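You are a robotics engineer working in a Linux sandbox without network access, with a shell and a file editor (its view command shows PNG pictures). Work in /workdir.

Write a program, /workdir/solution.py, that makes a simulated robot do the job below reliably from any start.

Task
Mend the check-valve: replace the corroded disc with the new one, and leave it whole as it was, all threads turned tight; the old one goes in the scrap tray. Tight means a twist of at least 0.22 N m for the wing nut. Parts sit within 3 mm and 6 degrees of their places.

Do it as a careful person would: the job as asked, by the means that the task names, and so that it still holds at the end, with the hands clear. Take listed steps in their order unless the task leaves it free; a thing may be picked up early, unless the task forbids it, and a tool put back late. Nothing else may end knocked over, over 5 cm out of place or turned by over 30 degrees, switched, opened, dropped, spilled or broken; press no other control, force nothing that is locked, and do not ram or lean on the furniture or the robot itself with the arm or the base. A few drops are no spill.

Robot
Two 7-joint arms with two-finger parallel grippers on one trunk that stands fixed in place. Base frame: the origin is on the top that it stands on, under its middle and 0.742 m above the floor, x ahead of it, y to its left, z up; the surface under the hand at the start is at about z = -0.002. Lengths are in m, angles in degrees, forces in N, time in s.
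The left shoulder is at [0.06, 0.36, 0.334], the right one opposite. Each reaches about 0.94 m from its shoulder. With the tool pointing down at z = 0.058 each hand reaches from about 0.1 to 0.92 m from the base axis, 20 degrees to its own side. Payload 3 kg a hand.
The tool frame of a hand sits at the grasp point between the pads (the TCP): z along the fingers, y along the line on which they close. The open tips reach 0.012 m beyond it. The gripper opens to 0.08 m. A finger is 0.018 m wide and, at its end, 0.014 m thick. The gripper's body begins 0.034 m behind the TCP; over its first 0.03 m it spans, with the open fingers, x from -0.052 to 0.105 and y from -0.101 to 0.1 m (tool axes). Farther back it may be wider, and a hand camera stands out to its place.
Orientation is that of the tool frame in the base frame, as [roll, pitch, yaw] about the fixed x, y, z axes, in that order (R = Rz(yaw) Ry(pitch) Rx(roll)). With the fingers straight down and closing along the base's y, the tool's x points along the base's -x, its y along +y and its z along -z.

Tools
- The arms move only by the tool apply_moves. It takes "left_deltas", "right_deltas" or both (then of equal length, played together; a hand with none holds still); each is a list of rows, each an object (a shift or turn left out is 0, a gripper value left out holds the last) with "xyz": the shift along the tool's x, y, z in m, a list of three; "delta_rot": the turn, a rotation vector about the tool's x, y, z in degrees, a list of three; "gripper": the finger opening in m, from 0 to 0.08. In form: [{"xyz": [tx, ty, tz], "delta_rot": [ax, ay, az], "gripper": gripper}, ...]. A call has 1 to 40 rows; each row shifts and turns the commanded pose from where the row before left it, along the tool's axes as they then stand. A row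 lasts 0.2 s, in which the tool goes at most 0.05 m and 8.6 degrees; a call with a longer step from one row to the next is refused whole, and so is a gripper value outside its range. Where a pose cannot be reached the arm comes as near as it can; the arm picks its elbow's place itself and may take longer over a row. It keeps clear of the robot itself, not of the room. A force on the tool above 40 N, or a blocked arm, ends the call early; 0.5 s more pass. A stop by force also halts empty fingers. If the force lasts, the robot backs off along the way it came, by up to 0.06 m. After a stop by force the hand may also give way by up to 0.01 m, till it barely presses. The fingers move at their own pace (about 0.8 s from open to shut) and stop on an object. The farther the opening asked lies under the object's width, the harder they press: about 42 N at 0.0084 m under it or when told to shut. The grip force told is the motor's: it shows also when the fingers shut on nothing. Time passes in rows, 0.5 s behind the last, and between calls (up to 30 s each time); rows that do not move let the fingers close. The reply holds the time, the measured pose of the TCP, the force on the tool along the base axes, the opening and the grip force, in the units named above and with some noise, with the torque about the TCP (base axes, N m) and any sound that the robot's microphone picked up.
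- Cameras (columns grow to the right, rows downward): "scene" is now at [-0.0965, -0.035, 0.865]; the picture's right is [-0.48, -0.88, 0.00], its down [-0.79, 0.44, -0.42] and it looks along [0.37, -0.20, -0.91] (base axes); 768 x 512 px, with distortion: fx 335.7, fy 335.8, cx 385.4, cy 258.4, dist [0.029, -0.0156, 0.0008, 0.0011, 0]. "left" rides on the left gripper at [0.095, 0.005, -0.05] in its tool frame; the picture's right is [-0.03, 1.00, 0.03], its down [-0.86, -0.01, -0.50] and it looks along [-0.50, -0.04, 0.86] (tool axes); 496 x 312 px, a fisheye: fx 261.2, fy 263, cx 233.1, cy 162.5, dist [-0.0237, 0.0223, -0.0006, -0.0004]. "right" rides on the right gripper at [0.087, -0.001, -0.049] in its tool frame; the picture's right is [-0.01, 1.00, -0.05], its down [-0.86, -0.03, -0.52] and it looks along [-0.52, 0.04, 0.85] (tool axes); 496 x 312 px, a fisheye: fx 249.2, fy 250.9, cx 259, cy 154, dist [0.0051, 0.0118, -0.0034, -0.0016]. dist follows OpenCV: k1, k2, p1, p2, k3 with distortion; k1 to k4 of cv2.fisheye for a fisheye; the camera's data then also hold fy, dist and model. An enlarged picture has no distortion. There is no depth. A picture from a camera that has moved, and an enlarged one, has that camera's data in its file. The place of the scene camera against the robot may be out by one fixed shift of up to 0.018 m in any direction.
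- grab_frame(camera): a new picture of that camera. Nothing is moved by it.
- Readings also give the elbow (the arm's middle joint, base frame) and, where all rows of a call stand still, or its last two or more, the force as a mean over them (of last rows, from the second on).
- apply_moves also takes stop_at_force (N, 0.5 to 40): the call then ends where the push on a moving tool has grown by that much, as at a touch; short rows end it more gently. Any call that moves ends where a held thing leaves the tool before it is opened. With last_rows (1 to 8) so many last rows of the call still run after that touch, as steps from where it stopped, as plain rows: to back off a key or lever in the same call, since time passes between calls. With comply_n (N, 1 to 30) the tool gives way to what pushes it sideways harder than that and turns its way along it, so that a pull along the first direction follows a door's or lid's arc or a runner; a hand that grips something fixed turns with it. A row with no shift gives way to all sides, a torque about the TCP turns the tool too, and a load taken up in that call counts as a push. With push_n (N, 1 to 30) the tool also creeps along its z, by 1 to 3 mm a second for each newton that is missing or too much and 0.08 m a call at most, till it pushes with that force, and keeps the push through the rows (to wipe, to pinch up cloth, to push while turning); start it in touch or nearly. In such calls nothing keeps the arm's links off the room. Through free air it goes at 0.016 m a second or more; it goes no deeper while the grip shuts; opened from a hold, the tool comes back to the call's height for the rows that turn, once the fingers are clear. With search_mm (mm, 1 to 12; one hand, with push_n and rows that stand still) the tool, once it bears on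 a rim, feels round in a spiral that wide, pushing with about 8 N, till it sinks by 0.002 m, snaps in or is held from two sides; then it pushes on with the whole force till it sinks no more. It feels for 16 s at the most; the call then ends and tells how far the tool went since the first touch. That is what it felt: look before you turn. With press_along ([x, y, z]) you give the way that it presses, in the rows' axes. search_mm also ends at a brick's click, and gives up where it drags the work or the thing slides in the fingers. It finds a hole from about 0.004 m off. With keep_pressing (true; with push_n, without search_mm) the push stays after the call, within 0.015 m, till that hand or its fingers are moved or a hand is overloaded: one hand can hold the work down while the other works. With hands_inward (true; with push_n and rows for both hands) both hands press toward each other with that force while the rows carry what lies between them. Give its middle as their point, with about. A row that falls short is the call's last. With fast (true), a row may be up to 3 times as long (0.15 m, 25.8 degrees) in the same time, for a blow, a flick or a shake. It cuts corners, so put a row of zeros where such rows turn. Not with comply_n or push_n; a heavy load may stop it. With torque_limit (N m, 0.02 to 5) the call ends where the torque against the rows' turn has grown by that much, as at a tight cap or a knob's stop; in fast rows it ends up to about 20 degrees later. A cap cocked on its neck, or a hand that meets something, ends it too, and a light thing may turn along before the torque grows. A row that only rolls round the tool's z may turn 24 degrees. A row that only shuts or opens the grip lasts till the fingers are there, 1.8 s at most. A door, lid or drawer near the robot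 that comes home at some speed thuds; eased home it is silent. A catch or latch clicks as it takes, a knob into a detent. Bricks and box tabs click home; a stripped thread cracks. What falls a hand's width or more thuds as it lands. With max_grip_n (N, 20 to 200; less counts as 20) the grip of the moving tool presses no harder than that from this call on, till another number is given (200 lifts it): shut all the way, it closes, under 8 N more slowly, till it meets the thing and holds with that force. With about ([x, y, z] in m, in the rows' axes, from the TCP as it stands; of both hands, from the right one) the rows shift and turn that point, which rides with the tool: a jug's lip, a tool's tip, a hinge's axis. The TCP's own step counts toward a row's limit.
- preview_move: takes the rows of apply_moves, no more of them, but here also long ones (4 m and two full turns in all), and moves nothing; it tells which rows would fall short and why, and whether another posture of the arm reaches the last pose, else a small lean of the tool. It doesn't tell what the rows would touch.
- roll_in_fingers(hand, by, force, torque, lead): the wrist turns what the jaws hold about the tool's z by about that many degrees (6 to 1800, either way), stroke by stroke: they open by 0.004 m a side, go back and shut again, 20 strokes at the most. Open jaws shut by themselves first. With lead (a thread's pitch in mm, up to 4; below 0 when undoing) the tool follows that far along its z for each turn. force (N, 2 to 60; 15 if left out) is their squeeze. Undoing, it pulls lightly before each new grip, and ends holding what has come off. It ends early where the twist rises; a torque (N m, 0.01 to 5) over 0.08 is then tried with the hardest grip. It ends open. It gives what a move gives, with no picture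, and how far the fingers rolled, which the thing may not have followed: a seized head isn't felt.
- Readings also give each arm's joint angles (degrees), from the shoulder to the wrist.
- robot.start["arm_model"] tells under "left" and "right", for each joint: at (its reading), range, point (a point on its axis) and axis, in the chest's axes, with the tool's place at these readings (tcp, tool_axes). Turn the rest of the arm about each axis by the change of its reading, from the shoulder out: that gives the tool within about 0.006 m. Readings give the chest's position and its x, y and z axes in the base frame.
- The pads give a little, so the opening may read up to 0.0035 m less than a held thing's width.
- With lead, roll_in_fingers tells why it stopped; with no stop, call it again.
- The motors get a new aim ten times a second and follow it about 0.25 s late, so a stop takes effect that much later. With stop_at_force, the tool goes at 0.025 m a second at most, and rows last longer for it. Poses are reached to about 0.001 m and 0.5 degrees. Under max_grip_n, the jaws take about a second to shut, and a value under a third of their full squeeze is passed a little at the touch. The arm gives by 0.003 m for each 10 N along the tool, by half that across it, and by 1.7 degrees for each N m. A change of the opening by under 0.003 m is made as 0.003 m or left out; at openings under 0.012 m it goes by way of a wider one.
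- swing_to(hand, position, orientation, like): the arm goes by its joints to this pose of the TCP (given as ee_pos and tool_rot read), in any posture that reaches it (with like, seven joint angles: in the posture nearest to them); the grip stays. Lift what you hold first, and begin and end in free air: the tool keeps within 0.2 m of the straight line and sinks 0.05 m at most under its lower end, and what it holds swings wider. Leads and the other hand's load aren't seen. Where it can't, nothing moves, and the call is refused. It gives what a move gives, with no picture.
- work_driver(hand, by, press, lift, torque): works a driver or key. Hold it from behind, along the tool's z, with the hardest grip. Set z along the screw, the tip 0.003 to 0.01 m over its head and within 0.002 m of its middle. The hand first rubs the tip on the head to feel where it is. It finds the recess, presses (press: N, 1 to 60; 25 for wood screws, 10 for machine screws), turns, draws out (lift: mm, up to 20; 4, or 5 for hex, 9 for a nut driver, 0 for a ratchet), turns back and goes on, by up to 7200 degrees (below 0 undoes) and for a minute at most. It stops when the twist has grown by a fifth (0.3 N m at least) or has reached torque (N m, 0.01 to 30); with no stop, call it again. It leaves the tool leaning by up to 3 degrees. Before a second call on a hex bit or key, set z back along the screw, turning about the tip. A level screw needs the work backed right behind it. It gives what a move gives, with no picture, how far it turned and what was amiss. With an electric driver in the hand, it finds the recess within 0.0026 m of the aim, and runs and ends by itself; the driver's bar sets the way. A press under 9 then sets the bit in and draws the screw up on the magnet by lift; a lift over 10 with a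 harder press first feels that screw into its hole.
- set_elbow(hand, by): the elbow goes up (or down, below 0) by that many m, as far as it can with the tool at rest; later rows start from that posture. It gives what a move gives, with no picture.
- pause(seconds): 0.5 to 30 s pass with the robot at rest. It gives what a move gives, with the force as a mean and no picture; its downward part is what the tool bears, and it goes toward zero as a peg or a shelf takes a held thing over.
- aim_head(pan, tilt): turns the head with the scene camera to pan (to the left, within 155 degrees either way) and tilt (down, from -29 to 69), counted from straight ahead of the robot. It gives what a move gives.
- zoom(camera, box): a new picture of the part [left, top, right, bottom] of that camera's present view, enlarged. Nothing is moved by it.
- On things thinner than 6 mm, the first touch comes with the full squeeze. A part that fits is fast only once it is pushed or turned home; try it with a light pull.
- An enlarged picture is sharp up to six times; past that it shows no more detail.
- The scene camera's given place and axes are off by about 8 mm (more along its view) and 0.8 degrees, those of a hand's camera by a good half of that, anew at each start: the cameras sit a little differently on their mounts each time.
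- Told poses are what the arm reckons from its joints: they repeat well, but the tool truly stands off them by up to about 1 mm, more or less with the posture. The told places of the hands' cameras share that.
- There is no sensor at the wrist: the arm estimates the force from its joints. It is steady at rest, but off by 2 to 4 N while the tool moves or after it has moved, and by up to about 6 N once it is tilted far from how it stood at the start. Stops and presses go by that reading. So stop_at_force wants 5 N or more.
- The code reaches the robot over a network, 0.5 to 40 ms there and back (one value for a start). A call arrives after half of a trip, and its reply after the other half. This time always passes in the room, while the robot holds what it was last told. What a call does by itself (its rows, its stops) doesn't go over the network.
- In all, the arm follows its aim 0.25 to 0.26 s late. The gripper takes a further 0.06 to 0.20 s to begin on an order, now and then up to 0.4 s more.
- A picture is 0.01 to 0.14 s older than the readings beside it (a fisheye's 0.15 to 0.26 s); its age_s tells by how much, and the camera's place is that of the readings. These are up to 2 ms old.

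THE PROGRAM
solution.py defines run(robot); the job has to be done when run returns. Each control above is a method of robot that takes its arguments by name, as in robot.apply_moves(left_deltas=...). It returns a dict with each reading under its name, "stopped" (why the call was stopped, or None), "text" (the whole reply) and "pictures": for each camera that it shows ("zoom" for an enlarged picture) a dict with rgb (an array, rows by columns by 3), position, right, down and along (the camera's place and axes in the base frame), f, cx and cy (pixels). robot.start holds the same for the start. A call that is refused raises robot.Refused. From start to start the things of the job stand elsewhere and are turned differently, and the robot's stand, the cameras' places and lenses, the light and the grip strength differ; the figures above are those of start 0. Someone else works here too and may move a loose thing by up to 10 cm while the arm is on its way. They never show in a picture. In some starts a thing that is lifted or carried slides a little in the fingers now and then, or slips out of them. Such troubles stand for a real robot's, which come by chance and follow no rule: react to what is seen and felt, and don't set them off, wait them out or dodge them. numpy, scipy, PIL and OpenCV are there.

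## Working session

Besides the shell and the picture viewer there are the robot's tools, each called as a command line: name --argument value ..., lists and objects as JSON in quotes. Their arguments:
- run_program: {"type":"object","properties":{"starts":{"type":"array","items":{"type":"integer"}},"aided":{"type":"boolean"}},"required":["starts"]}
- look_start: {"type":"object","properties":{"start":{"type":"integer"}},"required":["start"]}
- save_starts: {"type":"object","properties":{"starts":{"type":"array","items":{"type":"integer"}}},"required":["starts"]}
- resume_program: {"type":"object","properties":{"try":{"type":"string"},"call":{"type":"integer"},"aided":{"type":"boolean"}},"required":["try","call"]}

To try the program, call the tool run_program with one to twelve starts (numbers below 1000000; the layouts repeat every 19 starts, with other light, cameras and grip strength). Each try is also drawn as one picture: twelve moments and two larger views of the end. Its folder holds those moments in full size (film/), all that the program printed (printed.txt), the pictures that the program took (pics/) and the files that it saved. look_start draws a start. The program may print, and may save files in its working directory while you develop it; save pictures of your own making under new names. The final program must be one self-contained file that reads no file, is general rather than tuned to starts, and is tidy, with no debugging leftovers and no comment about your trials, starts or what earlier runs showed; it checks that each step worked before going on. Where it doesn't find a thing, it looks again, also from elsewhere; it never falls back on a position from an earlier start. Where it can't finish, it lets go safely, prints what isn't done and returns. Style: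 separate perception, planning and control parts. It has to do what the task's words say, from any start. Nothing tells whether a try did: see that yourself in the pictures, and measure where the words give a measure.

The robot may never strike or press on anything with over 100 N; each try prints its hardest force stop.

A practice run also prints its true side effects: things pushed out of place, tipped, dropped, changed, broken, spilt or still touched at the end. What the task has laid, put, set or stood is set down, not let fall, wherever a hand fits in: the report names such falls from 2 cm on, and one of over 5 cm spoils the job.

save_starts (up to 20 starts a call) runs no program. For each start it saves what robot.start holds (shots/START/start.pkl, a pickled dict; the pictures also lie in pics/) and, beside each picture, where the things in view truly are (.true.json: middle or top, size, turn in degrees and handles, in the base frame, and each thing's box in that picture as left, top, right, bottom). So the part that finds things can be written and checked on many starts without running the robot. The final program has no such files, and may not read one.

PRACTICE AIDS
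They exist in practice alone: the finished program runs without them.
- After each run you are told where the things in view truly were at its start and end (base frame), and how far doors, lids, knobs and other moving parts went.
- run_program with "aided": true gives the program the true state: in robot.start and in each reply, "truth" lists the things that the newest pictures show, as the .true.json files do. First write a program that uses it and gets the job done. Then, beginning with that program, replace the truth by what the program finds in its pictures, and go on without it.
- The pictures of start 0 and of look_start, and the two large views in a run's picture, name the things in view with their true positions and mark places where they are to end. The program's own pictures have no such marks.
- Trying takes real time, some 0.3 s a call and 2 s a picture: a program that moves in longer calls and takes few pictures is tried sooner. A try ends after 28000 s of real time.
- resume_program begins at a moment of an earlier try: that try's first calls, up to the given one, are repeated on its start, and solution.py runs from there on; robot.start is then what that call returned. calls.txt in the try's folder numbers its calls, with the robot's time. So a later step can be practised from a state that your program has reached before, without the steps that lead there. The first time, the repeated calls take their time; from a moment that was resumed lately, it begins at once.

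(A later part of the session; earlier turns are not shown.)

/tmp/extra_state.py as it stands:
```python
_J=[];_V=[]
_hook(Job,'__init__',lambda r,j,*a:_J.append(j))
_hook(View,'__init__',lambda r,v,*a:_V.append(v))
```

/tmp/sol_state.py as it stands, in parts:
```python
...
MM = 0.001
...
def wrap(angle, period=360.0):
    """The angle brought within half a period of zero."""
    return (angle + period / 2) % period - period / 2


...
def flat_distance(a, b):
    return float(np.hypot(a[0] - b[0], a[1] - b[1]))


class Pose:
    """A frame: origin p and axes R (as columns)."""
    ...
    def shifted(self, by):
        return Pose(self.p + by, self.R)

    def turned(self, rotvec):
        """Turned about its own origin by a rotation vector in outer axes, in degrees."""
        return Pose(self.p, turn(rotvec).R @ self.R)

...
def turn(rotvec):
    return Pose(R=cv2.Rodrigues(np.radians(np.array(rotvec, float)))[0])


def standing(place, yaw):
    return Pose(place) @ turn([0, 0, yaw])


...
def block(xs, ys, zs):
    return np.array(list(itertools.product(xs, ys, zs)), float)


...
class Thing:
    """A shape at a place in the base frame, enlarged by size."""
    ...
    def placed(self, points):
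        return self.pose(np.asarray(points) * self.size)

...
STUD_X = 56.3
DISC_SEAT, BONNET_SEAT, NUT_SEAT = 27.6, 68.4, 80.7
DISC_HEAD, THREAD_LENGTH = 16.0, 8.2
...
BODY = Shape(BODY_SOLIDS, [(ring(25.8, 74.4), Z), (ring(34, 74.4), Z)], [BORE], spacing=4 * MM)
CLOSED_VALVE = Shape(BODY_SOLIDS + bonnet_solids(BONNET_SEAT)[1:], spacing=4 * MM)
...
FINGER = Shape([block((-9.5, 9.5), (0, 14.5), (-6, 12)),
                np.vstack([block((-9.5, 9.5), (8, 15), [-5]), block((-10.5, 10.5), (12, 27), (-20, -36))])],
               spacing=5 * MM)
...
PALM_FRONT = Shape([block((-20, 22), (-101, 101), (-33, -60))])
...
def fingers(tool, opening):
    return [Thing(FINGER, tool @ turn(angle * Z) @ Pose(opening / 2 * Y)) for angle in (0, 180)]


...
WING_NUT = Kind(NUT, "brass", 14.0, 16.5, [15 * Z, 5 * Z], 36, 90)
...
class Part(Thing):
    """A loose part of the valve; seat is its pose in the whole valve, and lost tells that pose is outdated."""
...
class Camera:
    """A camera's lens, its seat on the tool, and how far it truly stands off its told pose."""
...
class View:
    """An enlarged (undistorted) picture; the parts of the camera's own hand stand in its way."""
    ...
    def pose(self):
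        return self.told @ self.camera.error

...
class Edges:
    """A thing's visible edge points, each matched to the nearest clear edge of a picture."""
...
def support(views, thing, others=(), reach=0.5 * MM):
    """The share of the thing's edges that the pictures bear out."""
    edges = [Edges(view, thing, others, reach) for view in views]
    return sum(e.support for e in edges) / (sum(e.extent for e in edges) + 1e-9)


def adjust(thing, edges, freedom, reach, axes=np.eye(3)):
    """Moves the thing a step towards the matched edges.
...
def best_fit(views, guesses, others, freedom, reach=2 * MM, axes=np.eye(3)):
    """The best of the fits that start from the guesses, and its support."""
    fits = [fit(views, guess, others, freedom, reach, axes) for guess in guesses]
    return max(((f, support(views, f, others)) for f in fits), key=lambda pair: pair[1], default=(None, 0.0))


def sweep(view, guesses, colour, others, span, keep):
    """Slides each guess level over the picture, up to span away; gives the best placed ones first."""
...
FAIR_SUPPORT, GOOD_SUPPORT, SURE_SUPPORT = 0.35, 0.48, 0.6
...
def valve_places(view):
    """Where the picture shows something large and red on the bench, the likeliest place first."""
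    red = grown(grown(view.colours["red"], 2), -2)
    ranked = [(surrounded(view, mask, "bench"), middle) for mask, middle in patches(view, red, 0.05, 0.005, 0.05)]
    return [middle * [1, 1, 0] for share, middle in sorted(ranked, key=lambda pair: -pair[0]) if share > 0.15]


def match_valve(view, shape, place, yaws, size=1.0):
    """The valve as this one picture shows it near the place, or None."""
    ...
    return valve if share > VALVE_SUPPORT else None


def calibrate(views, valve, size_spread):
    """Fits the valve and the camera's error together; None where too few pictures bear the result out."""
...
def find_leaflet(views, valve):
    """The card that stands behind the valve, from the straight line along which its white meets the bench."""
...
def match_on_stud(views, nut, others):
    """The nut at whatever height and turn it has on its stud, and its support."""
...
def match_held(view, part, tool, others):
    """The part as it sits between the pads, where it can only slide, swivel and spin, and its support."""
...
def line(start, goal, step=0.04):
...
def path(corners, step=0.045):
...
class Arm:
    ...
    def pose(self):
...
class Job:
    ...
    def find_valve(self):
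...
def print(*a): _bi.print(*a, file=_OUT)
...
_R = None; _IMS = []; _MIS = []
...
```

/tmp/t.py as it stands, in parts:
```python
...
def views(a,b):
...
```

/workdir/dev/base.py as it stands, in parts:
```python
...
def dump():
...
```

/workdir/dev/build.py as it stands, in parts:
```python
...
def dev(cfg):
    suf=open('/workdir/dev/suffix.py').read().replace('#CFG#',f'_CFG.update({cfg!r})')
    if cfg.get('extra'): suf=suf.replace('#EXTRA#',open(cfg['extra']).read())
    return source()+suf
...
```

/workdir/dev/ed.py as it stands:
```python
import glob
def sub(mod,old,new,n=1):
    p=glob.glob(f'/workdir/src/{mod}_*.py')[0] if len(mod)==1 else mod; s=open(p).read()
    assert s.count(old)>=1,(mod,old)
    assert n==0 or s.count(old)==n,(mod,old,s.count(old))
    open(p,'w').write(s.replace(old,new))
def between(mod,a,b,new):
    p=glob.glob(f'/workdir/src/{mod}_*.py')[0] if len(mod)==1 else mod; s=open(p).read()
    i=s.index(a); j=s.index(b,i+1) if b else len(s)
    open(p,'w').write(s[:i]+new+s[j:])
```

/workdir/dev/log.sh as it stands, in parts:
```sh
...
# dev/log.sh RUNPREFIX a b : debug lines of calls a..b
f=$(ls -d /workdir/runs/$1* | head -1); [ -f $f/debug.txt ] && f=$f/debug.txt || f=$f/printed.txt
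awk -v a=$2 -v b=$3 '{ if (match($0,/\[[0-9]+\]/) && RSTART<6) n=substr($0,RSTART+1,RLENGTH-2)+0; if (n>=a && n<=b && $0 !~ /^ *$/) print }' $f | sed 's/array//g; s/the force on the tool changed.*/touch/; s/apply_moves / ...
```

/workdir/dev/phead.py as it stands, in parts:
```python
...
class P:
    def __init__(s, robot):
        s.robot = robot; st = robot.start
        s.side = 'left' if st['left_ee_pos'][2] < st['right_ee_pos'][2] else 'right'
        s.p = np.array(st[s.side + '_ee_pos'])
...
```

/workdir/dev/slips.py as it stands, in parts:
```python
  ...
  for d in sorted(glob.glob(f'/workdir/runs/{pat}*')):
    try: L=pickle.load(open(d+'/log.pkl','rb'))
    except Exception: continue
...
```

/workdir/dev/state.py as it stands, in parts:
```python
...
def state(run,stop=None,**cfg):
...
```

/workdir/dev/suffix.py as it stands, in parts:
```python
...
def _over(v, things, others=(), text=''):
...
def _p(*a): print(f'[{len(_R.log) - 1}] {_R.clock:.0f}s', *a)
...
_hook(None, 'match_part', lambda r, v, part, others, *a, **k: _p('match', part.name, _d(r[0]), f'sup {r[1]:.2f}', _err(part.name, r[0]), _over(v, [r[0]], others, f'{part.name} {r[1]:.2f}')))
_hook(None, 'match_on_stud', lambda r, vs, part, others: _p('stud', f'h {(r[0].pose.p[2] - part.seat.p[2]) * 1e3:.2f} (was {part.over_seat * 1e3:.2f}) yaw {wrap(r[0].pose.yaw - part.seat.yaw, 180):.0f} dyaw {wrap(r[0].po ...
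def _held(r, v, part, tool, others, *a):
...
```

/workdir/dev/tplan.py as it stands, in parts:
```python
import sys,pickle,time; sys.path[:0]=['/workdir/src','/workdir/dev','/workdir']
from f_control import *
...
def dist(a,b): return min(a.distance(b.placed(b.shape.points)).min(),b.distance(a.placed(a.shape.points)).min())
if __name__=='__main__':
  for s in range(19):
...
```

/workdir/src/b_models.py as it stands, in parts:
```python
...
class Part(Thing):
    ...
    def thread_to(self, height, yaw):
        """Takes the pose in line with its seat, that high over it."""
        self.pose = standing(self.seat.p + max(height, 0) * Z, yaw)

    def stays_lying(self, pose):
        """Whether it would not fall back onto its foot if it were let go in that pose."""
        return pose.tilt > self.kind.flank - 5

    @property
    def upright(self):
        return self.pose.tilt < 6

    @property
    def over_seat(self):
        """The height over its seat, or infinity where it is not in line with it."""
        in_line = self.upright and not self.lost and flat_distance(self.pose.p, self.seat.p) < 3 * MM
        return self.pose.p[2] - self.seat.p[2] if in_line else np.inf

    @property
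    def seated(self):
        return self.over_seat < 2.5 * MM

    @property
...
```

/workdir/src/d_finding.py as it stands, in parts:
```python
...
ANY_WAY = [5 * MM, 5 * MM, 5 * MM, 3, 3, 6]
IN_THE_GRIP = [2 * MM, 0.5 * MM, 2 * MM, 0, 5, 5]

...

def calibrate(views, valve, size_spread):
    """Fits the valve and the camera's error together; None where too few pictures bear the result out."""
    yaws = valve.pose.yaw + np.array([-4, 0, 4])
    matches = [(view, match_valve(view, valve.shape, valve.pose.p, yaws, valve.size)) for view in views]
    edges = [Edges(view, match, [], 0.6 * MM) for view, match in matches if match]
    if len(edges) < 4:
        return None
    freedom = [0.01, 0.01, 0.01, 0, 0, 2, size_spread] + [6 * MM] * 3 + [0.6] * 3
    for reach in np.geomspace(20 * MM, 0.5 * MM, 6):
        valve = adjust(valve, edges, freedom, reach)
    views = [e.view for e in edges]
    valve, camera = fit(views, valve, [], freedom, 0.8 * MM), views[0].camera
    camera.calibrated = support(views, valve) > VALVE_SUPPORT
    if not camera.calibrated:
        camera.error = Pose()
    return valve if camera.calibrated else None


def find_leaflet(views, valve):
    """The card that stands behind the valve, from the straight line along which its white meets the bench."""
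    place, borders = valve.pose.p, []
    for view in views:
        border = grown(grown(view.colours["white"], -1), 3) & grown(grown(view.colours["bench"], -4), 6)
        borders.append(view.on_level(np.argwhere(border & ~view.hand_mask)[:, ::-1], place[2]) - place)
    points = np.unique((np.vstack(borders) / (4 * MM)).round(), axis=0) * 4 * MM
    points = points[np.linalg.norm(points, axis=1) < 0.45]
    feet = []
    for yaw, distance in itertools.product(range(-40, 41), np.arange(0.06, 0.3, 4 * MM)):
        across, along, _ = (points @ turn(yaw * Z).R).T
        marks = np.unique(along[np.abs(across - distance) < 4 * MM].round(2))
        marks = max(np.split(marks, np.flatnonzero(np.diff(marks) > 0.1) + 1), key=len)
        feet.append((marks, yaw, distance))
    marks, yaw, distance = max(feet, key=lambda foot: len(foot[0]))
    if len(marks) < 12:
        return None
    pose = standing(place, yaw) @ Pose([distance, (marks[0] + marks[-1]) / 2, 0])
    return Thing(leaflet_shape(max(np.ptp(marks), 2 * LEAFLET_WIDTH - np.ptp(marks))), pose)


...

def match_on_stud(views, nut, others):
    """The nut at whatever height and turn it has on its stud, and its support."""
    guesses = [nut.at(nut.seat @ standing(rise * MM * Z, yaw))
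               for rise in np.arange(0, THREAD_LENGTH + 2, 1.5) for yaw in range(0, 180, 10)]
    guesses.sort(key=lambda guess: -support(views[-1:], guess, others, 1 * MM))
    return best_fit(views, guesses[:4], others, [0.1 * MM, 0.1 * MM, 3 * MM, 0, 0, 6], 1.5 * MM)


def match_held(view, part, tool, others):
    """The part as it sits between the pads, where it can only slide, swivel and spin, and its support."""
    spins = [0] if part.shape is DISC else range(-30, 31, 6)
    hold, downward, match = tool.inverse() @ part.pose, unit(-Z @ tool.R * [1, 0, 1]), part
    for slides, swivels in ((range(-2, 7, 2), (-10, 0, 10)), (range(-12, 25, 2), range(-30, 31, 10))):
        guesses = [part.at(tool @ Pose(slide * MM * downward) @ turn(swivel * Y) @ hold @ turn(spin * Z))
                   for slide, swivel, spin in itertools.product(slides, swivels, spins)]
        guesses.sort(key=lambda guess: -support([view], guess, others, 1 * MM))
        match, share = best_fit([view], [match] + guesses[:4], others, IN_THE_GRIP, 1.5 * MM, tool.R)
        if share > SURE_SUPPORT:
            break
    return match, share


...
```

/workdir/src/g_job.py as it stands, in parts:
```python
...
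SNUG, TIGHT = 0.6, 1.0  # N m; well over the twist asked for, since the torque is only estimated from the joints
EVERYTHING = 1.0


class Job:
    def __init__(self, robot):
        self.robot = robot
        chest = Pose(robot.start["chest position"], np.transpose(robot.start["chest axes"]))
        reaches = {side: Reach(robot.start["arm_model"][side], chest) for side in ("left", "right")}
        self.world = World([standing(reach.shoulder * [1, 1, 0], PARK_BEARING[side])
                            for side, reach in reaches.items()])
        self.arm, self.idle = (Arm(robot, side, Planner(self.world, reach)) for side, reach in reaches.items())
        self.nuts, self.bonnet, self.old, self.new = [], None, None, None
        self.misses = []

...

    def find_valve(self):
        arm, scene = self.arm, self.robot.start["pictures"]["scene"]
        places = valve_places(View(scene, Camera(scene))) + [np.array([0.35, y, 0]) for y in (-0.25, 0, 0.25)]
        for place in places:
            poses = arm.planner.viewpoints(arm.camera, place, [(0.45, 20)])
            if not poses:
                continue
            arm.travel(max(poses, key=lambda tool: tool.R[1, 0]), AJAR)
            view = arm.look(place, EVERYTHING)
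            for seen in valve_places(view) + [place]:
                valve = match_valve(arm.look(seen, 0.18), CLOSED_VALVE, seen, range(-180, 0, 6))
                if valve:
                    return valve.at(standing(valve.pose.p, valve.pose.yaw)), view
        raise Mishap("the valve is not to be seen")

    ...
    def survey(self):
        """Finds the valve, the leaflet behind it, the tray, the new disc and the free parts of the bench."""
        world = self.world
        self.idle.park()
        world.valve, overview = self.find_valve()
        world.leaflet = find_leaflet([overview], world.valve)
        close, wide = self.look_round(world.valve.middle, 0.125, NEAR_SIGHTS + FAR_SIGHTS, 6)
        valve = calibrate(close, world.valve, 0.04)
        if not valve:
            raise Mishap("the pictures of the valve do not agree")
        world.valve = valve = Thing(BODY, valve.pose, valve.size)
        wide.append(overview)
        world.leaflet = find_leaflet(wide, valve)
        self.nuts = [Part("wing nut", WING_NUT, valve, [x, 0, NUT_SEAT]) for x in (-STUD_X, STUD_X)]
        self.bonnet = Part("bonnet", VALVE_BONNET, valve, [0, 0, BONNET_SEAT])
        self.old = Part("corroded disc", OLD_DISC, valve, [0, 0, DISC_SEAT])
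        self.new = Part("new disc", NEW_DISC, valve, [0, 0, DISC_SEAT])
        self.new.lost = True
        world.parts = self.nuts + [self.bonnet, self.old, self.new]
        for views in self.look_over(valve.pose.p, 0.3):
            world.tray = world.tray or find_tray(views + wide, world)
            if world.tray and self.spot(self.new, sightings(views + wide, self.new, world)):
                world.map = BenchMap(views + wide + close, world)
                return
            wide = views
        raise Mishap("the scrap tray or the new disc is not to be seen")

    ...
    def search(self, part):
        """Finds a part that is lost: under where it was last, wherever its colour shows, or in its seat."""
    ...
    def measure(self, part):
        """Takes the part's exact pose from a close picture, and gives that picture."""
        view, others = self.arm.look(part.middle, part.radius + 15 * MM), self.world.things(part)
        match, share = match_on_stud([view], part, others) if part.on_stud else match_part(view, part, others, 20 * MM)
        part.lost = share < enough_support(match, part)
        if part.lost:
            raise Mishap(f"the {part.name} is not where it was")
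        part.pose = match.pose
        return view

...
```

```bash
cd /workdir && cat > dev/calset.py <<'EOF'
"""caches the inputs of the first calibration of every logged aided run"""
import sys,glob,pickle,os,re; sys.path.insert(0,'/workdir/src')
from g_job import *
from multiprocessing import Pool
def one(d):
    try:
        L=pickle.load(open(d+'/log.pkl','rb'))
        T=L[0][2].get('truth'); T=T['things'] if isinstance(T,dict) else T
        if not T: return
        nuts=[np.array(x['centre']) for x in T if x['name']=='wing nut']; bon=[x for x in T if 'bonnet' in x['name']][0]
        if len(nuts)!=2: return
        l=[l for l in open(d+'/debug.txt') if ' calib ' in l][0]; n=int(re.match(r'\[(\d+)',l)[1])
        r=L[0][2]; tool=lambda r:Pose(r['left_ee_pos'],Rotation.from_euler('xyz',r['left_tool_rot'],degrees=True).as_matrix())
        cam=Camera(r['pictures']['left'],tool(r))
        zs=[i for i in range(n+1) if L[i][0]=='zoom' and L[i-1][0]!='zoom']
        mk=lambda i:View(L[i][2]['pictures']['zoom'],cam,fingers(tool(L[i-1][2]),L[i-1][2]['left_gripper_width'])+[Thing(PALM_FRONT,tool(L[i-1][2]))])
        mk(zs[0]).colours
        size=flat_distance(*nuts)/(2*STUD_X*MM); mid=(nuts[0]+nuts[1])/2; mid[2]=bon['centre'][2]-size*(BONNET_SEAT+21.95)*MM
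        out=[]
        for i in zs[-6:]:
            v=mk(i); x=match_valve(v,CLOSED_VALVE,mid,bon['yaw']+np.array([-4,0,4]),1.0)
            if x:
                e=Edges(v,x,[],.6*MM); out.append(dict(told=v.told,points=e.points,planes=e.planes,weights=e.weights,pose=x.pose,tool=tool(L[i-1][2]),joints=L[i-1][2]['left_joint angles'],call=i))
        return dict(run=d,views=out,size=size,mid=mid,yaw=bon['yaw'],nuts=nuts,line=l,model=r['arm_model']['left'])
    except Exception as e: print(d,repr(e))
if __name__=='__main__':
    ds={}
    for d in sorted(glob.glob('/workdir/runs/0*')):
        if os.path.exists(d+'/log.pkl') and os.path.exists(d+'/debug.txt') and int(d.split('/')[-1][:3])>=30: ds.setdefault(d.split('start')[1],d)
    with Pool(6) as p: R=[r for r in p.map(one,list(ds.values())) if r]
    pickle.dump(R,open('/workdir/dev/calset.pkl','wb')); print(len(R),np.bincount([len(r['views']) for r in R]))
EOF
nproc; time OMP_NUM_THREADS=1 python3 dev/calset.py
```

```text
2
78 [ 0  0  0  0  0 10 68]
real	0m47.544s
user	1m23.110s
sys	0m3.205s
```

```bash
cd /workdir && cat > dev/calexp.py <<'EOF'
import sys,pickle,re; sys.path.insert(0,'/workdir/src')
from g_job import *
np.set_printoptions(precision=2,suppress=True,linewidth=160)
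R=pickle.load(open('/workdir/dev/calset.pkl','rb'))
def solve(r,nt,nr,prior=(.03,4*MM,.5),at='cam',fix=False):
    V=r['views']; valve=Thing(CLOSED_VALVE,standing(r['mid']+[.003,.003,.003],r['yaw']),r['size'] if fix else 1.0); err=Pose(); acc=np.zeros(13)
    sp=np.array([.01,.01,.01,1e-9,1e-9,2,1e-9 if fix else prior[0]]+[prior[1]]*2+[prior[1]*1.3]+[prior[2]]*3+([nt]*3+[nr]*3)*len(V))
    for it in range(4):
        rows=[];miss=[];W=[]
        for k,e in enumerate(V):
            eye=e['told']@err; P=valve.placed(e['points']); N=e['planes']@eye.R.T; arms=P-valve.pose.p; rays=P-eye.p
            o=eye.p if at=='cam' else e['tool'](np.array([0,0,at]))
            own=np.zeros((len(P),6*len(V))); own[:,6*k:6*k+6]=np.c_[-N,-np.radians(np.cross(P-o,N))]
            rows.append(np.c_[N,np.radians(np.cross(arms,N)),np.sum(N*arms,1),-e['planes'],-np.radians(np.cross(rays,N))@eye.R,own]); miss.append(np.sum(N*rays,1)); W.append(e['weights']/MM**2)
        A=np.vstack(rows)*sp; b=np.concatenate(miss); w=np.concatenate(W)
        x0=np.zeros(len(sp)); x0[6:13]=acc[6:]/sp[6:13]
        s=-np.linalg.solve(A.T@(A*w[:,None])+np.eye(len(sp)),A.T@(w*b)+x0)*sp; acc+=s[:13]
        err=err@Pose(s[7:10])@turn(s[10:13]); valve=Thing(CLOSED_VALVE,valve.pose.shifted(s[:3]).turned(s[3:6]),valve.size*(1+s[6]))
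    return valve,err,s[13:].reshape(-1,6)
def errs(r,p,yaw,size): return [100*(size-r['size']),*((p-r['mid'])*1e3),wrap(yaw-r['yaw'],180),(p[2]-r['mid'][2])*1e3+NUT_SEAT*(size-r['size'])]
def show(name,E):
    E=np.array(E); print(f'{name:28s}','mean',E.mean(0),'sd',E.std(0),'max',np.abs(E).max(0))
if __name__=='__main__':
    E=[]
    for r in R:
        m=re.search(r'calib \[(.*?)\] yaw (\S+) size (\S+)',r['line']); E.append(errs(r,np.array(m[1].split(),float)*MM,float(m[2]),float(m[3])))
    print('size% x y z yaw ztop'); show('logged',E); print([(R[i]['run'][-8:],round(E[i][0],1)) for i in np.argsort(-np.abs(np.array(E)[:,0]))[:8]]); print(R[0]['nuts'])
    for nt,nr,at in [(1e-9,1e-9,'cam'),(.5*MM,.05,'cam'),(.5*MM,.15,'cam'),(.3*MM,.15,0),(.3*MM,.15,-.25),(.2*MM,.3,-.25),(.5*MM,.3,-.25),(1*MM,.1,0)]:
        S=[solve(r,nt,nr,at=at) for r in R]; E=[errs(r,v.pose.p,v.pose.yaw,v.size) for r,(v,_,_) in zip(R,S)]
        show(f'{nt*1e3:.1f} {nr:.2f} {at}',E); i=[r['run'][-3:] for r in R].index('120'); print('    120:',np.array(E[i]),S[i][1].p*1e3, 'cam sd',np.std([s[1].p for s in S],0)*1e3,np.mean([s[1].p for s in S],0)*1e3)
EOF
python3 dev/calexp.py
```

```text
size% x y z yaw ztop
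logged                       mean [-0.08 -0.12 -0.03 -0.46 -0.01 -0.53] sd [0.47 0.49 0.45 0.67 0.4  0.58] max [2.63 1.2  1.2  2.08 1.   1.69]
[('start120', -2.6), ('_start49', -0.8), ('_start75', -0.8), ('start113', -0.7), ('start122', -0.7), ('_start62', 0.7), ('_start40', -0.7), ('start119', 0.7)]
[array([ 0.4 , -0.17,  0.08]), array([ 0.41, -0.28,  0.09])]
0.0 0.00 cam                 mean [-0.19 -0.14 -0.03 -0.33 -0.01 -0.48] sd [0.39 0.49 0.43 0.66 0.36 0.62] max [1.05 1.26 1.08 1.83 0.91 1.59]
    120: [-0.63 -0.02 -0.01  1.35 -0.06  0.84] [4.39 2.38 8.38] cam sd [3.14 3.13 5.32] [-0.39  1.18  1.85]
0.5 0.05 cam                 mean [-0.58 -0.09 -0.    0.16  0.02 -0.31] sd [0.4  0.48 0.41 0.59 0.36 0.57] max [1.53 1.14 1.08 2.67 0.95 1.58]
    120: [-0.07  0.25  0.17  0.81  0.08  0.75] [3.68 1.65 7.24] cam sd [3.04 3.06 5.03] [-0.46  1.13  2.62]
0.5 0.15 cam                 mean [-0.57 -0.02  0.05  0.48  0.02  0.02] sd [0.41 0.48 0.52 0.88 0.34 0.77] max [1.68 1.15 1.36 5.07 0.8  3.71]
    120: [ 0.02  0.84  0.54  0.9  -0.1   0.91] [3.76 1.65 6.86] cam sd [3.04 3.04 5.06] [-0.48  1.22  2.32]
0.3 0.15 0                   mean [-0.28 -0.08  0.04  0.01  0.02 -0.22] sd [0.37 0.47 0.45 0.67 0.35 0.61] max [1.14 1.13 1.21 3.79 0.83 2.95]
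    120: [ 0.31  0.7   0.44  0.39 -0.23  0.64] [4.03 1.57 6.43] cam sd [3.06 3.06 5.27] [-0.47  1.12  1.86]
0.3 0.15 -0.25               mean [-0.28 -0.03  0.14  0.29  0.03  0.06] sd [0.38 0.53 0.72 1.29 0.35 1.27] max [1.28 1.44 1.6  6.91 0.82 6.36]
    120: [0.34 1.44 0.78 0.29 0.05 0.57] [3.38 1.54 6.31] cam sd [3.04 3.04 5.48] [-0.52  1.23  1.61]
0.2 0.30 -0.25               mean [-0.18 -0.01  0.16  0.27  0.03  0.12] sd [0.39 0.61 0.89 1.69 0.35 1.71] max [1.26 1.91 2.15 8.48 0.88 8.27]
    120: [0.45 1.91 1.01 0.16 0.11 0.52] [3.1  1.49 6.  ] cam sd [3.02 3.06 5.75] [-0.53  1.24  1.3 ]
0.5 0.30 -0.25               mean [-0.54  0.03  0.18  0.91  0.04  0.48] sd [0.39 0.62 0.98 1.84 0.34 1.78] max [1.45 1.94 2.25 9.53 0.88 8.57]
    120: [0.2  1.94 1.05 0.55 0.12 0.7 ] [3.07 1.54 6.43] cam sd [2.99 3.02 5.48] [-0.54  1.36  1.83]
1.0 0.10 0                   mean [-1.6  -0.03  0.08  1.4   0.02  0.11] sd [0.55 0.49 0.46 0.83 0.36 0.73] max [3.22 1.24 1.22 4.46 0.9  2.14]
    120: [-0.81  0.44  0.29  1.8   0.09  1.14] [3.53 1.78 8.63] cam sd [2.97 2.98 4.54] [-0.46  1.34  4.59]
```

```bash
cd /workdir && python3 - <<'EOF'
import re,glob,numpy as np
rows=[]
for f in sorted(glob.glob('runs/0[4-9]*/debug.txt')):
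    if '120' in f: continue
    for l in open(f):
        m=re.search(r' stud h.*sup (\S+)',l)
        if m: rows.append((float(m[1]),f[5:17],l[:110].strip()))
rows.sort(); print(len(rows),np.percentile([r[0] for r in rows],[0,1,5,25,50]))
for r in rows[:8]: print(*r)
EOF
cat > /tmp/res.py <<'EOF'
import sys; sys.path.insert(0,'/workdir/dev')
from calexp import *
out=[]
for r in R:
    v,err,_=solve(r,1e-9,1e-9); q=[]
    for e in r['views']:
        eye=e['told']@err; d=np.sum((e['planes']@eye.R.T)*(v.placed(e['points'])-eye.p),1); q.append(np.sqrt(np.average(d**2,weights=e['weights']))*1e3)
    out.append((np.max(q),r['run'][-8:],np.array(q)))
out.sort(key=lambda x:-x[0])
for o in out[:6]+out[39:40]: print(*o)
EOF
python3 /tmp/res.py
```

```text
1046 [0.48 0.74 0.78 0.82 0.84]
0.48 082_start96/ [36] 90s stud h 0.04 (was 0.00) yaw 5 dyaw 5 sup 0.48 err [0.1 0.4 0.4] yaw 5.6 tilt 0.0/0 #16
0.65 082_start104 [36] 83s stud h -0.57 (was 0.00) yaw 2 dyaw 2 sup 0.65 err [-0.1  0.   1.2] yaw 3.1 tilt 0.0/0 #16
0.67 082_start104 [260] 628s stud h 1.11 (was 0.21) yaw 69 dyaw 1 sup 0.67 err [ 0.5 -0.8  0.9] yaw 3.0 tilt 0.0/0 #55
0.69 082_start104 [307] 747s stud h 0.10 (was 0.00) yaw 52 dyaw 36 sup 0.69 err [-0.2  0.2  1.9] yaw 1.8 tilt 0.0/0 #66
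0.71 041_start75/ [265] 646s stud h -0.24 (was -0.03) yaw 33 dyaw -0 sup 0.71 err [ 0.4  0.6 -1.3] yaw 0.0 tilt 0.0/0 #62
0.72 082_start105 [43] 94s stud h 0.35 (was 0.34) yaw 76 dyaw -0 sup 0.72 err [ 0.1 -0.   0.1] yaw -0.5 tilt 0.0/0 #17
0.72 084_start119 [334] 822s stud h 0.24 (was 0.93) yaw -11 dyaw 0 sup 0.72 err [-0.4  0.1  0.5] yaw 0.0 tilt 0.0/0 #75
0.73 041_start76/ [368] 924s stud h 0.17 (was -0.14) yaw -27 dyaw 0 sup 0.73 err [-0.5  0.5  1. ] yaw 0.0 tilt 0.0/0 #78
1.6934881838815354 start100 [0.36 0.54 1.69 0.37 0.67 0.46]
1.1470060702115512 start120 [1.04 0.7  0.76 0.58 0.99 1.15]
0.8875805275751627 _start46 [0.44 0.56 0.43 0.89 0.5  0.47]
0.8700313046479045 _start72 [0.36 0.58 0.44 0.87 0.49 0.47]
0.8468085823130613 _start59 [0.34 0.49 0.85 0.49 0.43]
0.8037388803773436 _start44 [0.31 0.52 0.8  0.37 0.44 0.37]
0.5321333642974273 _start95 [0.34 0.53 0.38 0.45 0.46 0.38]
```

```bash
cd /workdir && cat > /tmp/cap.py <<'EOF'
import sys,glob,pickle; sys.path.insert(0,'/workdir/dev')
from state import state
import numpy as np
open('/tmp/extra_s.py','w').write(open('/tmp/extra_state.py').read()+"_S=[]\n_hook(None,'match_on_stud',lambda r,vs,nut,others:_S.append((r,vs[0],nut.seat,nut.size,vs[0].camera.error,[(o.shape,o.pose,o.size) for o in others],len(_R.log)-1)))\n")
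out=[]
for run in ['082_start96','082_start104','084_start120','084_start119','082_start105','083_start107','082_start100']:
    m,j,V=state(run,None,extra='/tmp/extra_s.py',last=170 if '120' in run else 999)
    names={id(getattr(m,n)):n for n in ('BODY','BONNET','NUT','DISC')}
    for r,v,seat,size,err,others,n in m._S:
        out.append(dict(run=run,n=n,pic=m._R.log[n][2]['pictures']['zoom'],told=(v.told.p,v.told.R),err=(err.p,err.R),tone=v.camera.bench_tone,seat=(seat.p,seat.R),size=size,old=(r[0].pose.p,r[0].pose.yaw,r[1]),
          others=[(names[id(s)],p.p,p.R,z) for s,p,z in others if id(s) in names],hand=[(h.pose.p,h.pose.R) for h in v.hand]))
pickle.dump(out,open('/tmp/studs.pkl','wb')); print(len(out))
EOF
time python3 /tmp/cap.py
```

```text
Still running in the background as job /tmp/bash_jobs.1000/bac64420583d (pid 13657).
```

```bash
cat /tmp/bash_jobs.1000/bac64420583d/std*; top -bn1 | head -12; free -m
```

```text
top - 22:23:20 up 14:41,  0 users,  load average: 4.03, 3.99, 2.95
Tasks: 83 total, 2 running, 80 sleep, 1 d-sleep, 0 stopped, 0 zombie
%Cpu(s):  0.0 us, 71.8 sy,  0.0 ni,  2.8 id, 18.3 wa,  0.0 hi,  2.8 si,  4.2 st 
MiB Mem :   3984.7 total,     78.2 free,   3906.5 used,     47.0 buff/cache     
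MiB Swap:      0.0 total,      0.0 free,      0.0 used.     78.2 avail Mem 

  PID USER      PR  NI    VIRT    RES    SHR S  %CPU  %MEM     TIME+ COMMAND
   51 root      20   0       0      0      0 R 100.0   0.0  12:35.31 kswapd0
13660 agent     20   0 4358228   3.7g    872 D  47.7  94.8   9:33.76 python3.13
  356 root       0 -20       0      0      0 I   4.0   0.0   0:37.37 kworker/1+
13804 agent     20   0    8484   3196    944 R   4.0   0.1   0:00.07 top
    1 root      10 -10   67956  14652   9992 S   0.0   0.4   3:29.80 process_a+
               total        used        free      shared  buff/cache   available
Mem:            3984        3893          92          13          43          92
Swap:              0           0           0
```

```bash
kill -- -$(cat /tmp/bash_jobs.1000/bac64420583d/pid); sleep 2; cd /workdir && sed -i "s/^for run in .*/for run in sys.argv[1:]:/; s#'/tmp/studs.pkl'#f'/tmp/studs_{run}.pkl'#" /tmp/cap.py && time (for r in 082_start96 082_start104 084_start120 084_start119 082_start105 083_start107 082_start100; do python3 /tmp/cap.py $r; done)
```

```text
17
19
4
18
17
19
0
real	5m25.680s
user	5m48.154s
sys	0m4.715s
```

```bash
cd /workdir && cat > /tmp/ts.py <<'EOF'
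import sys,glob,pickle,time; sys.path.insert(0,'/workdir/src')
from g_job import *
import g_job
np.set_printoptions(precision=2,suppress=True,linewidth=160)
def new(view,nut,others,span=4*MM):
    guesses = [nut.at(nut.seat @ standing(rise * MM * Z, yaw))
               for rise in np.arange(0, THREAD_LENGTH + 2, 1.5) for yaw in range(0, 180, 10)]
    guesses = sweep(view, guesses, nut.kind.colour, others, span, 6)
    return best_fit([view], guesses, others, [2 * MM, 2 * MM, 2 * MM, 0, 0, 6], 1.5 * MM)
rng=np.random.default_rng(0); O=[]
for f in sorted(glob.glob('/tmp/studs_*.pkl')):
    for s in pickle.load(open(f,'rb')):
        cam=Camera(s['pic']); cam.error=Pose(*s['err']); cam.bench_tone=s['tone']
        v=View(s['pic'],cam,[Thing(sh,Pose(*h)) for sh,h in zip((FINGER,FINGER,PALM_FRONT),s['hand'])]); v.told=Pose(*s['told'])
        others=[Thing(getattr(g_job,n),Pose(p,R),z) for n,p,R,z in s['others']]
        nut=Part('n',WING_NUT,Thing(BODY,Pose(),s['size']),[0,0,0]); seat=Pose(*s['seat']); a=rng.uniform(0,7); row=[]
        for off in (0,2.5*MM):
            nut.seat=seat.shifted(off*np.array([np.cos(a),np.sin(a),0]))
            for fn in (lambda:match_on_stud([v],nut,others),lambda:new(v,nut,others)):
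                x,sh=fn(); row+=[sh,(x.pose.p[2]-s['old'][0][2])*1e3,flat_distance(x.pose.p,seat.p)*1e3]
        O.append(row)
        if row[3]<.72 or abs(row[4])>.7: print(s['run'],s['n'],np.array(row))
O=np.array(O); print('old0 new0 old2.5 new2.5 (sup dz dxy)'); print(O.mean(0)); print(O.min(0)); print(O.max(0)); print(O.std(0))
EOF
time python3 /tmp/ts.py
```

```text
082_start104 98 [ 0.76  0.    0.7   0.82 -1.13  1.51  0.38  1.86  2.42  0.82 -1.13  1.51]
082_start104 268 [ 0.82  0.    0.11  0.82  0.94  1.09  0.71 -1.94  2.16  0.82  0.93  1.08]
082_start104 274 [ 0.84  0.    0.31  0.83  0.72  0.83  0.62 -2.22  2.35  0.83  0.72  0.83]
082_start105 36 [ 0.79  0.    0.2   0.79 -1.1   1.44  0.29  1.84  2.58  0.79 -1.08  1.42]
082_start105 43 [ 0.72  0.    0.38  0.74 -0.91  0.99  0.34  1.39  2.49  0.74 -0.93  1.  ]
082_start105 89 [ 0.8   0.    0.6   0.83 -0.75  1.18  0.67  1.96  2.26  0.83 -0.75  1.18]
082_start105 300 [ 0.83  0.    0.06  0.83 -1.    1.12  0.76  2.18  2.44  0.83 -0.97  1.1 ]
082_start105 323 [ 0.82  0.    0.07  0.82 -0.94  1.07  0.59 -1.57  2.11  0.82 -0.94  1.07]
082_start105 328 [ 0.8   0.    0.7   0.82 -0.85  1.3   0.81 -1.33  1.92  0.82 -0.85  1.3 ]
082_start105 343 [ 0.76  0.    0.68  0.8  -0.89  1.38  0.71  2.06  2.38  0.8  -1.04  1.57]
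082_start105 348 [ 0.78  0.    0.67  0.8  -0.8   1.24  0.47 -1.24  1.84  0.8  -0.79  1.24]
082_start96 317 [ 0.81  0.    0.15  0.82 -0.75  0.84  0.36  0.22  2.28  0.82 -0.28  0.38]
083_start107 101 [ 0.85  0.    0.38  0.85  0.79  0.81  0.46 -2.45  2.39  0.85  0.79  0.81]
083_start107 317 [ 0.86  0.    0.12  0.87  0.94  0.85  0.34 -0.87  2.41  0.87  0.95  0.85]
083_start107 319 [0.89 0.   0.28 0.89 0.82 0.78 0.43 1.76 2.36 0.89 0.83 0.78]
083_start107 325 [ 0.87  0.    0.1   0.88  1.07  0.92  0.38 -0.08  2.66  0.88  1.06  0.91]
084_start119 81 [ 0.82  0.    0.09  0.84 -0.7   0.95  0.27 -2.23  2.28  0.84 -0.7   0.95]
084_start119 283 [ 0.85  0.    0.07  0.85 -0.81  0.91  0.39 -1.1   2.46  0.85 -0.82  0.92]
084_start119 319 [ 0.8   0.    0.07  0.82 -0.85  1.07  0.79 -1.74  2.31  0.82 -0.8   1.01]
084_start119 332 [ 0.78  0.    0.2   0.79 -0.85  1.07  0.76 -1.84  2.42  0.79 -0.85  1.07]
084_start119 341 [ 0.82  0.    0.33  0.83 -0.78  0.85  0.31 -2.34  2.23  0.83 -0.78  0.86]
084_start120 43 [ 0.77  0.    0.08  0.83 -2.28  2.41  0.38  1.22  2.3   0.83 -2.29  2.42]
084_start120 92 [ 0.45  0.    0.56  0.85 -2.71  4.01  0.72  0.28  2.14  0.85 -2.71  4.01]
old0 new0 old2.5 new2.5 (sup dz dxy)
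[ 0.81  0.    0.3   0.84 -0.23  0.77  0.51 -0.09  2.31  0.84 -0.22  0.76]
[ 0.34  0.    0.01  0.73 -2.71  0.1   0.27 -2.81  1.84  0.73 -2.71  0.03]
[0.9  0.   0.8  0.89 1.07 4.01 0.84 2.84 2.93 0.89 1.06 4.01]
[0.09 0.   0.23 0.03 0.62 0.55 0.18 1.68 0.18 0.03 0.62 0.56]
real	2m24.570s
user	2m22.171s
sys	0m0.218s
```

```bash
cd /workdir/dev && cat > /tmp/e3.py <<'EOF'
from ed import *
between('d','def match_on_stud(','def match_held(','''def match_on_stud(view, nut, others):
    """The nut at whatever turn it has, as high as the line of sight to it passes its stud, and its support."""
    guesses = [nut.at(nut.seat @ standing(rise * MM * Z, yaw))
               for rise in np.arange(0, THREAD_LENGTH + 2, 1.5) for yaw in range(0, 180, 10)]
    guesses = sweep(view, guesses, nut.kind.colour, others, 4 * MM, 6)
    match, share = best_fit([view], [nut] + guesses, others, ON_THE_STUD, 1.5 * MM)
    sight = match.middle - view.pose.p
    level = sight * [1, 1, 0]
    return match.at(match.pose.shifted(sight * ((nut.seat.p - match.pose.p) @ level) / (level @ level))), share


''')
sub('d','''IN_THE_GRIP = [''','''ON_THE_STUD = [2 * MM, 2 * MM, 2 * MM, 0, 0, 6]
IN_THE_GRIP = [''')
sub('g','match_on_stud([view], part','match_on_stud(view, part')
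sub('/workdir/dev/suffix.py',"lambda r, vs, part, others: _p('stud'","lambda r, v, part, others: _p('stud'")
sub('/workdir/dev/suffix.py',"_over(vs[-1], [r[0]], others, f'stud","_over(v, [r[0]], others, f'stud")
between('d','def calibrate(','def find_leaflet(','''def calibrate(views, valve, size_spread):
    """Fits the valve and the camera's error together; None where too few pictures bear the result out.

    The arm's reckoning is a little off in each picture, so none is given up for missing by a millimetre or two.
    """
    yaws = valve.pose.yaw + np.array([-4, 0, 4])
    matches = [(view, match_valve(view, valve.shape, valve.pose.p, yaws, valve.size)) for view in views]
    edges = [Edges(view, match, [], 0.6 * MM) for view, match in matches if match]
    if len(edges) < 4:
        return None
    freedom, camera = [0.01, 0.01, 0.01, 0, 0, 2, size_spread] + [6 * MM] * 3 + [0.6] * 3, views[0].camera
    for reach in np.geomspace(20 * MM, 3 * MM, 5):
        valve = adjust(valve, edges, freedom, reach)
    camera.calibrated = support([e.view for e in edges], valve, [], 1.5 * MM) > SURE_SUPPORT
    if not camera.calibrated:
        camera.error = Pose()
    return valve if camera.calibrated else None


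''')
between('b','''    @property
    def over_seat(''','''    @property
    def seated(''','''    @property
    def over_seat(self):
        """The height over its seat, or infinity where it is not in line with it; a stud keeps a nut in line."""
        in_line = flat_distance(self.pose.p, self.seat.p) < (6 if self.kind is WING_NUT else 3) * MM
        return self.pose.p[2] - self.seat.p[2] if in_line and self.upright and not self.lost else np.inf

''')
sub('g','''        places = valve_places(View(scene, Camera(scene))) + [np.array([0.35, y, 0]) for y in (-0.25, 0, 0.25)]
        for place in places:''','''        for place in [*valve_places(View(scene, Camera(scene))), *ACROSS_THE_BENCH]:''')
sub('g','''EVERYTHING = 1.0
''','''EVERYTHING = 1.0
ACROSS_THE_BENCH = block([0.35], (-0.25, 0, 0.25), [0])
''')
sub('g','''    def find_valve(self):
''','''    def find_valve(self):
        """Looks by hand where the scene camera shows something like the valve, and then all across the bench."""
''')
EOF
PYTHONPATH=. python3 /tmp/e3.py; cd ..; awk 'length>120{print FILENAME": "FNR}' src/*.py
cat > dev/caltest.py <<'EOF'
"""runs calibrate on the logged pictures"""
import sys,pickle; sys.path.insert(0,'/workdir/dev')
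from calexp import *
from multiprocessing import Pool
def one(r):
    L=pickle.load(open(r['run']+'/log.pkl','rb')); tool=lambda r:Pose(r['left_ee_pos'],Rotation.from_euler('xyz',r['left_tool_rot'],degrees=True).as_matrix())
    cam=Camera(L[0][2]['pictures']['left'],tool(L[0][2]))
    mk=lambda i:View(L[i][2]['pictures']['zoom'],cam,fingers(tool(L[i-1][2]),L[i-1][2]['left_gripper_width'])+[Thing(PALM_FRONT,tool(L[i-1][2]))])
    mk([i for i in range(20) if L[i][0]=='zoom'][0]).colours
    vs=[mk(v['call']) for v in r['views']]; v=calibrate(vs,Thing(CLOSED_VALVE,standing(r['mid']+.004,r['yaw'])),.04)
    if not v: print('FAIL',r['run']); return [0]*7
    return errs(r,v.pose.p,v.pose.yaw,v.size)+[support(vs,v,[],1.5*MM)]
with Pool(2,maxtasksperchild=4) as p: E=np.array(p.map(one,R,1))
show('new',E); print(np.sort(E[:,6])[:6]); 
for i,r in enumerate(R):
    if r['run'][-3:] in('120','100'): print(E[i])
EOF
time OMP_NUM_THREADS=1 python3 dev/caltest.py
```

```text
new                          mean [-0.21 -0.14 -0.03 -0.33  0.03 -0.5   0.8 ] sd [0.43 0.49 0.44 0.74 0.38 0.65 0.02] max [1.58 1.26 1.14 2.47 1.44 1.7  0.84]
[0.72 0.72 0.75 0.76 0.76 0.77]
[-0.36  0.1  -0.82 -0.22  0.17 -0.51  0.78]
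[-0.92 -0.02  0.    1.45 -0.01  0.71  0.72]
real	0m43.701s
user	1m18.859s
sys	0m4.236s
```

```bash
cd /workdir && cat >> dev/caltest.py <<'EOF'
for i in set(np.argsort(-np.abs(E[:,0]))[:4])|set(np.argsort(-np.abs(E[:,4]))[:2]):
    r=R[i]; v,err,_=solve(r,1e-9,1e-9); print(r['run'][-12:],len(r['views']),E[i],np.array(errs(r,v.pose.p,v.pose.yaw,v.size)),'\n    ',r['line'][9:100],[(round(x['told'].p[2],2),round(180-x['tool'].tilt),round(x['tool'].yaw)) for x in r['views']])
EOF
OMP_NUM_THREADS=1 python3 dev/caltest.py | tail -n +5
```

```text
083_start117 6 [ 0.27 -0.61 -0.01 -0.33 -0.87 -0.12  0.8 ] [ 0.35 -0.69  0.01 -0.12 -0.91  0.17] 
     calib [ 318.8 -258.4   -8. ] yaw -88.9 size 0.9746 cam [-5.9 -0.   5.2] [ 0.4 -0.5  0.7] [' [(np.float64(0.37), 30, -165), (np.float64(0.2), 0, 165), (np.float64(0.18), 15, 45), (np.float64(0.37), 30, -30), (np.float64(0.31), 0, -15), (np.float64(0.24), 30, -60)]
/039_start49 6 [-0.98  0.57  0.71 -0.63 -0.21 -1.42  0.78] [-0.92  0.52  0.75 -0.54 -0.48 -1.29] 
     calib [ 356.  -296.7   -8.3] yaw -96.4 size 1.0199 cam [-3.9  0.3 -9. ] [ 0.4 -0.3  0.2] [' [(np.float64(0.38), 30, -165), (np.float64(0.2), 0, 165), (np.float64(0.19), 15, 45), (np.float64(0.32), 0, 15), (np.float64(0.2), 0, -30), (np.float64(0.25), 30, -60)]
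/039_start59 5 [-1.58 -0.39  0.53  2.47  0.22  1.2   0.76] [-0.71 -0.77  0.11 -0.07 -0.31 -0.64] 
     calib [ 314.6 -301.9   -6.1] yaw -87.5 size 0.9746 cam [ 1.2  7.6 -1.5] [ 0.2 -0.1  0.1] [' [(np.float64(0.36), 30, -135), (np.float64(0.18), 0, 165), (np.float64(0.17), 15, 45), (np.float64(0.29), 0, 30), (np.float64(0.18), 0, -75)]
/038_start46 6 [-0.66 -0.05 -0.11  0.08  1.44 -0.46  0.78] [-0.52 -0.04 -0.09 -0.45  0.55 -0.87] 
     calib [ 370.9 -196.2   -7. ] yaw -85.6 size 0.9766 cam [0.9 7.8 1. ] [-0.1 -0.  -0.3] ['0.6 [(np.float64(0.37), 30, -165), (np.float64(0.2), 0, 165), (np.float64(0.37), 30, 60), (np.float64(0.19), 15, 45), (np.float64(0.32), 0, -15), (np.float64(0.24), 30, -60)]
/037_start56 6 [-0.92  0.1  -0.17  0.28 -0.33 -0.47  0.82] [-0.99  0.1  -0.17  0.33 -0.32 -0.47] 
     calib [ 382.1 -186.2   -0.4] yaw -85.3 size 1.0286 cam [ 2.6 -2.4 -6. ] [ 0.3 -0.   0.4] [' [(np.float64(0.22), 0, 180), (np.float64(0.39), 30, -165), (np.float64(0.26), 30, 105), (np.float64(0.22), 0, 60), (np.float64(0.33), 0, -15), (np.float64(0.26), 30, -60)]
083_start113 5 [-0.94  0.15 -0.47  0.32 -0.22 -0.44  0.78] [-0.97  0.15 -0.47  0.36 -0.22 -0.42] 
     calib [ 382.1 -186.4   -0.3] yaw -85.2 size 1.0268 cam [ 0.3 -2.2  3.2] [0.1 0.2 0.3] ['0.5 [(np.float64(0.33), 0, -165), (np.float64(0.27), 30, -120), (np.float64(0.22), 0, 120), (np.float64(0.27), 30, 75), (np.float64(0.4), 30, -15)]
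```

```bash
cd /workdir/dev && cat > /tmp/e4.py <<'EOF'
from ed import *
between('d','def calibrate(','def find_leaflet(','''def calibrate(views, valve, size_spread):
    """Fits the valve and the camera's error together; None where too few pictures bear the result out.

    The arm's reckoning is a little off in each picture, so each is matched by itself, roughly and then finely,
    and none is given up for missing the joint fit by a millimetre or two.
    """
    freedom, camera = [0.01, 0.01, 0.01, 0, 0, 2, size_spread] + [6 * MM] * 3 + [0.6] * 3, views[0].camera
    for turns in ([-4, 0, 4], [-1, 0, 1]):
        yaws = valve.pose.yaw + np.array(turns)
        matches = [(view, match_valve(view, valve.shape, valve.pose.p, yaws, valve.size)) for view in views]
        edges = [Edges(view, match, [], 0.6 * MM) for view, match in matches if match]
        if len(edges) < 4:
            break
        for reach in np.geomspace(20 * MM, 3 * MM, 5):
            valve = adjust(valve, edges, freedom, reach)
    camera.calibrated = len(edges) >= 4 and support([e.view for e in edges], valve, [], 1.5 * MM) > SURE_SUPPORT
    if not camera.calibrated:
        camera.error = Pose()
    return valve if camera.calibrated else None


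''')
EOF
PYTHONPATH=. python3 /tmp/e4.py; cd ..; OMP_NUM_THREADS=1 python3 dev/caltest.py | cut -c1-130
```

```text
new                          mean [-0.16 -0.15 -0.03 -0.32 -0.02 -0.45  0.8 ] sd [0.37 0.49 0.43 0.62 0.36 0.59 0.02] max [0.94 1.
[0.72 0.72 0.75 0.76 0.77 0.77]
[-0.5   0.02 -0.78  0.5   0.16  0.1   0.78]
[-0.91 -0.02  0.    1.47 -0.06  0.73  0.72]
083_start117 6 [ 0.24 -0.71  0.05  0.39 -1.05  0.59  0.8 ] [ 0.35 -0.69  0.01 -0.12 -0.91  0.17] 
     calib [ 318.8 -258.4   -8. ] yaw -88.9 size 0.9746 cam [-5.9 -0.   5.2] [ 0.4 -0.5  0.7] [' [(np.float64(0.37), 30, -165), (n
/039_start49 6 [-0.84  0.52  0.76 -0.57 -0.49 -1.24  0.78] [-0.92  0.52  0.75 -0.54 -0.48 -1.29] 
     calib [ 356.  -296.7   -8.3] yaw -96.4 size 1.0199 cam [-3.9  0.3 -9. ] [ 0.4 -0.3  0.2] [' [(np.float64(0.38), 30, -165), (n
082_start106 6 [-0.72  0.25  0.75 -0.89 -0.83 -1.46  0.78] [-0.75  0.25  0.74 -0.87 -0.82 -1.48] 
     calib [ 355.7 -296.7   -8.7] yaw -96.8 size 1.0220 cam [-1.4  0.7  6. ] [-0.4  0.   0.6] [' [(np.float64(0.26), 30, -120), (n
084_start120 6 [-0.91 -0.02  0.    1.47 -0.06  0.73  0.72] [-0.63 -0.02 -0.01  1.35 -0.06  0.84] 
     calib [ 346. -239.    1.] yaw -83.6 size 0.9486 cam [ 5.3  2.7 12.3] [ 0.2 -0.2  0.6] ['0.2 [(np.float64(0.38), 30, -165), (n
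083_start113 5 [-0.94  0.15 -0.47  0.31 -0.23 -0.46  0.78] [-0.97  0.15 -0.47  0.36 -0.22 -0.42] 
     calib [ 382.1 -186.4   -0.3] yaw -85.2 size 1.0268 cam [ 0.3 -2.2  3.2] [0.1 0.2 0.3] ['0.5 [(np.float64(0.33), 0, -165), (np
/037_start56 6 [-0.93  0.1  -0.17  0.28 -0.33 -0.47  0.82] [-0.99  0.1  -0.17  0.33 -0.32 -0.47] 
     calib [ 382.1 -186.2   -0.4] yaw -85.3 size 1.0286 cam [ 2.6 -2.4 -6. ] [ 0.3 -0.   0.4] [' [(np.float64(0.22), 0, 180), (np.
```

```bash
cd /workdir && python3 /tmp/unused.py; python3 dev/build.py
```

```text
unused ['run']
attrs never read set()
seat_targets unused {'world'} shadow set()
1874 lines
```

run_program --starts '[120,131,132,133,134,135,136,137,138,139,140,141]' --aided true

```text
start 120: the simulator could not run this start; take another

start 131: the simulator could not run this start; take another

start 132: the simulator could not run this start; take another

start 133: the simulator could not run this start; take another

start 134: the simulator could not run this start; take another

start 135: the simulator could not run this start; take another

start 136: the simulator could not run this start; take another

start 137: the simulator could not run this start; take another

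start 138: the simulator could not run this start; take another

start 139: the simulator could not run this start; take another

start 140: the simulator could not run this start; take another

start 141: the simulator could not run this start; take another
```

```bash
cd /workdir; df -h /workdir /tmp; free -m; du -sh runs shots /tmp 2>/dev/null; ls runs | tail -4; ps aux --sort=-rss | head -4 | cut -c1-150
```

```text
Filesystem      Size  Used Avail Use% Mounted on
/dev/vda        252G   14G   69G  17% /
/dev/vda        252G   14G   69G  17% /
               total        used        free      shared  buff/cache   available
Mem:            3984         367         470          13        3371        3617
Swap:              0           0           0
12G	runs
119M	shots
71M	/tmp
084_start127
084_start128
084_start129
084_start130
USER       PID %CPU %MEM    VSZ   RSS TTY      STAT START   TIME COMMAND
root         1  0.3  0.3  68476 14960 ?        S<Ll 07:42   3:31 /process_api --firecracker-init --addr 0.0.0.0:2024 --max-ws-buffer-size 32768 --bloc
agent    14067  0.0  0.1   7112  4236 ?        R    22:35   0:00 ps aux --sort=-rss
```

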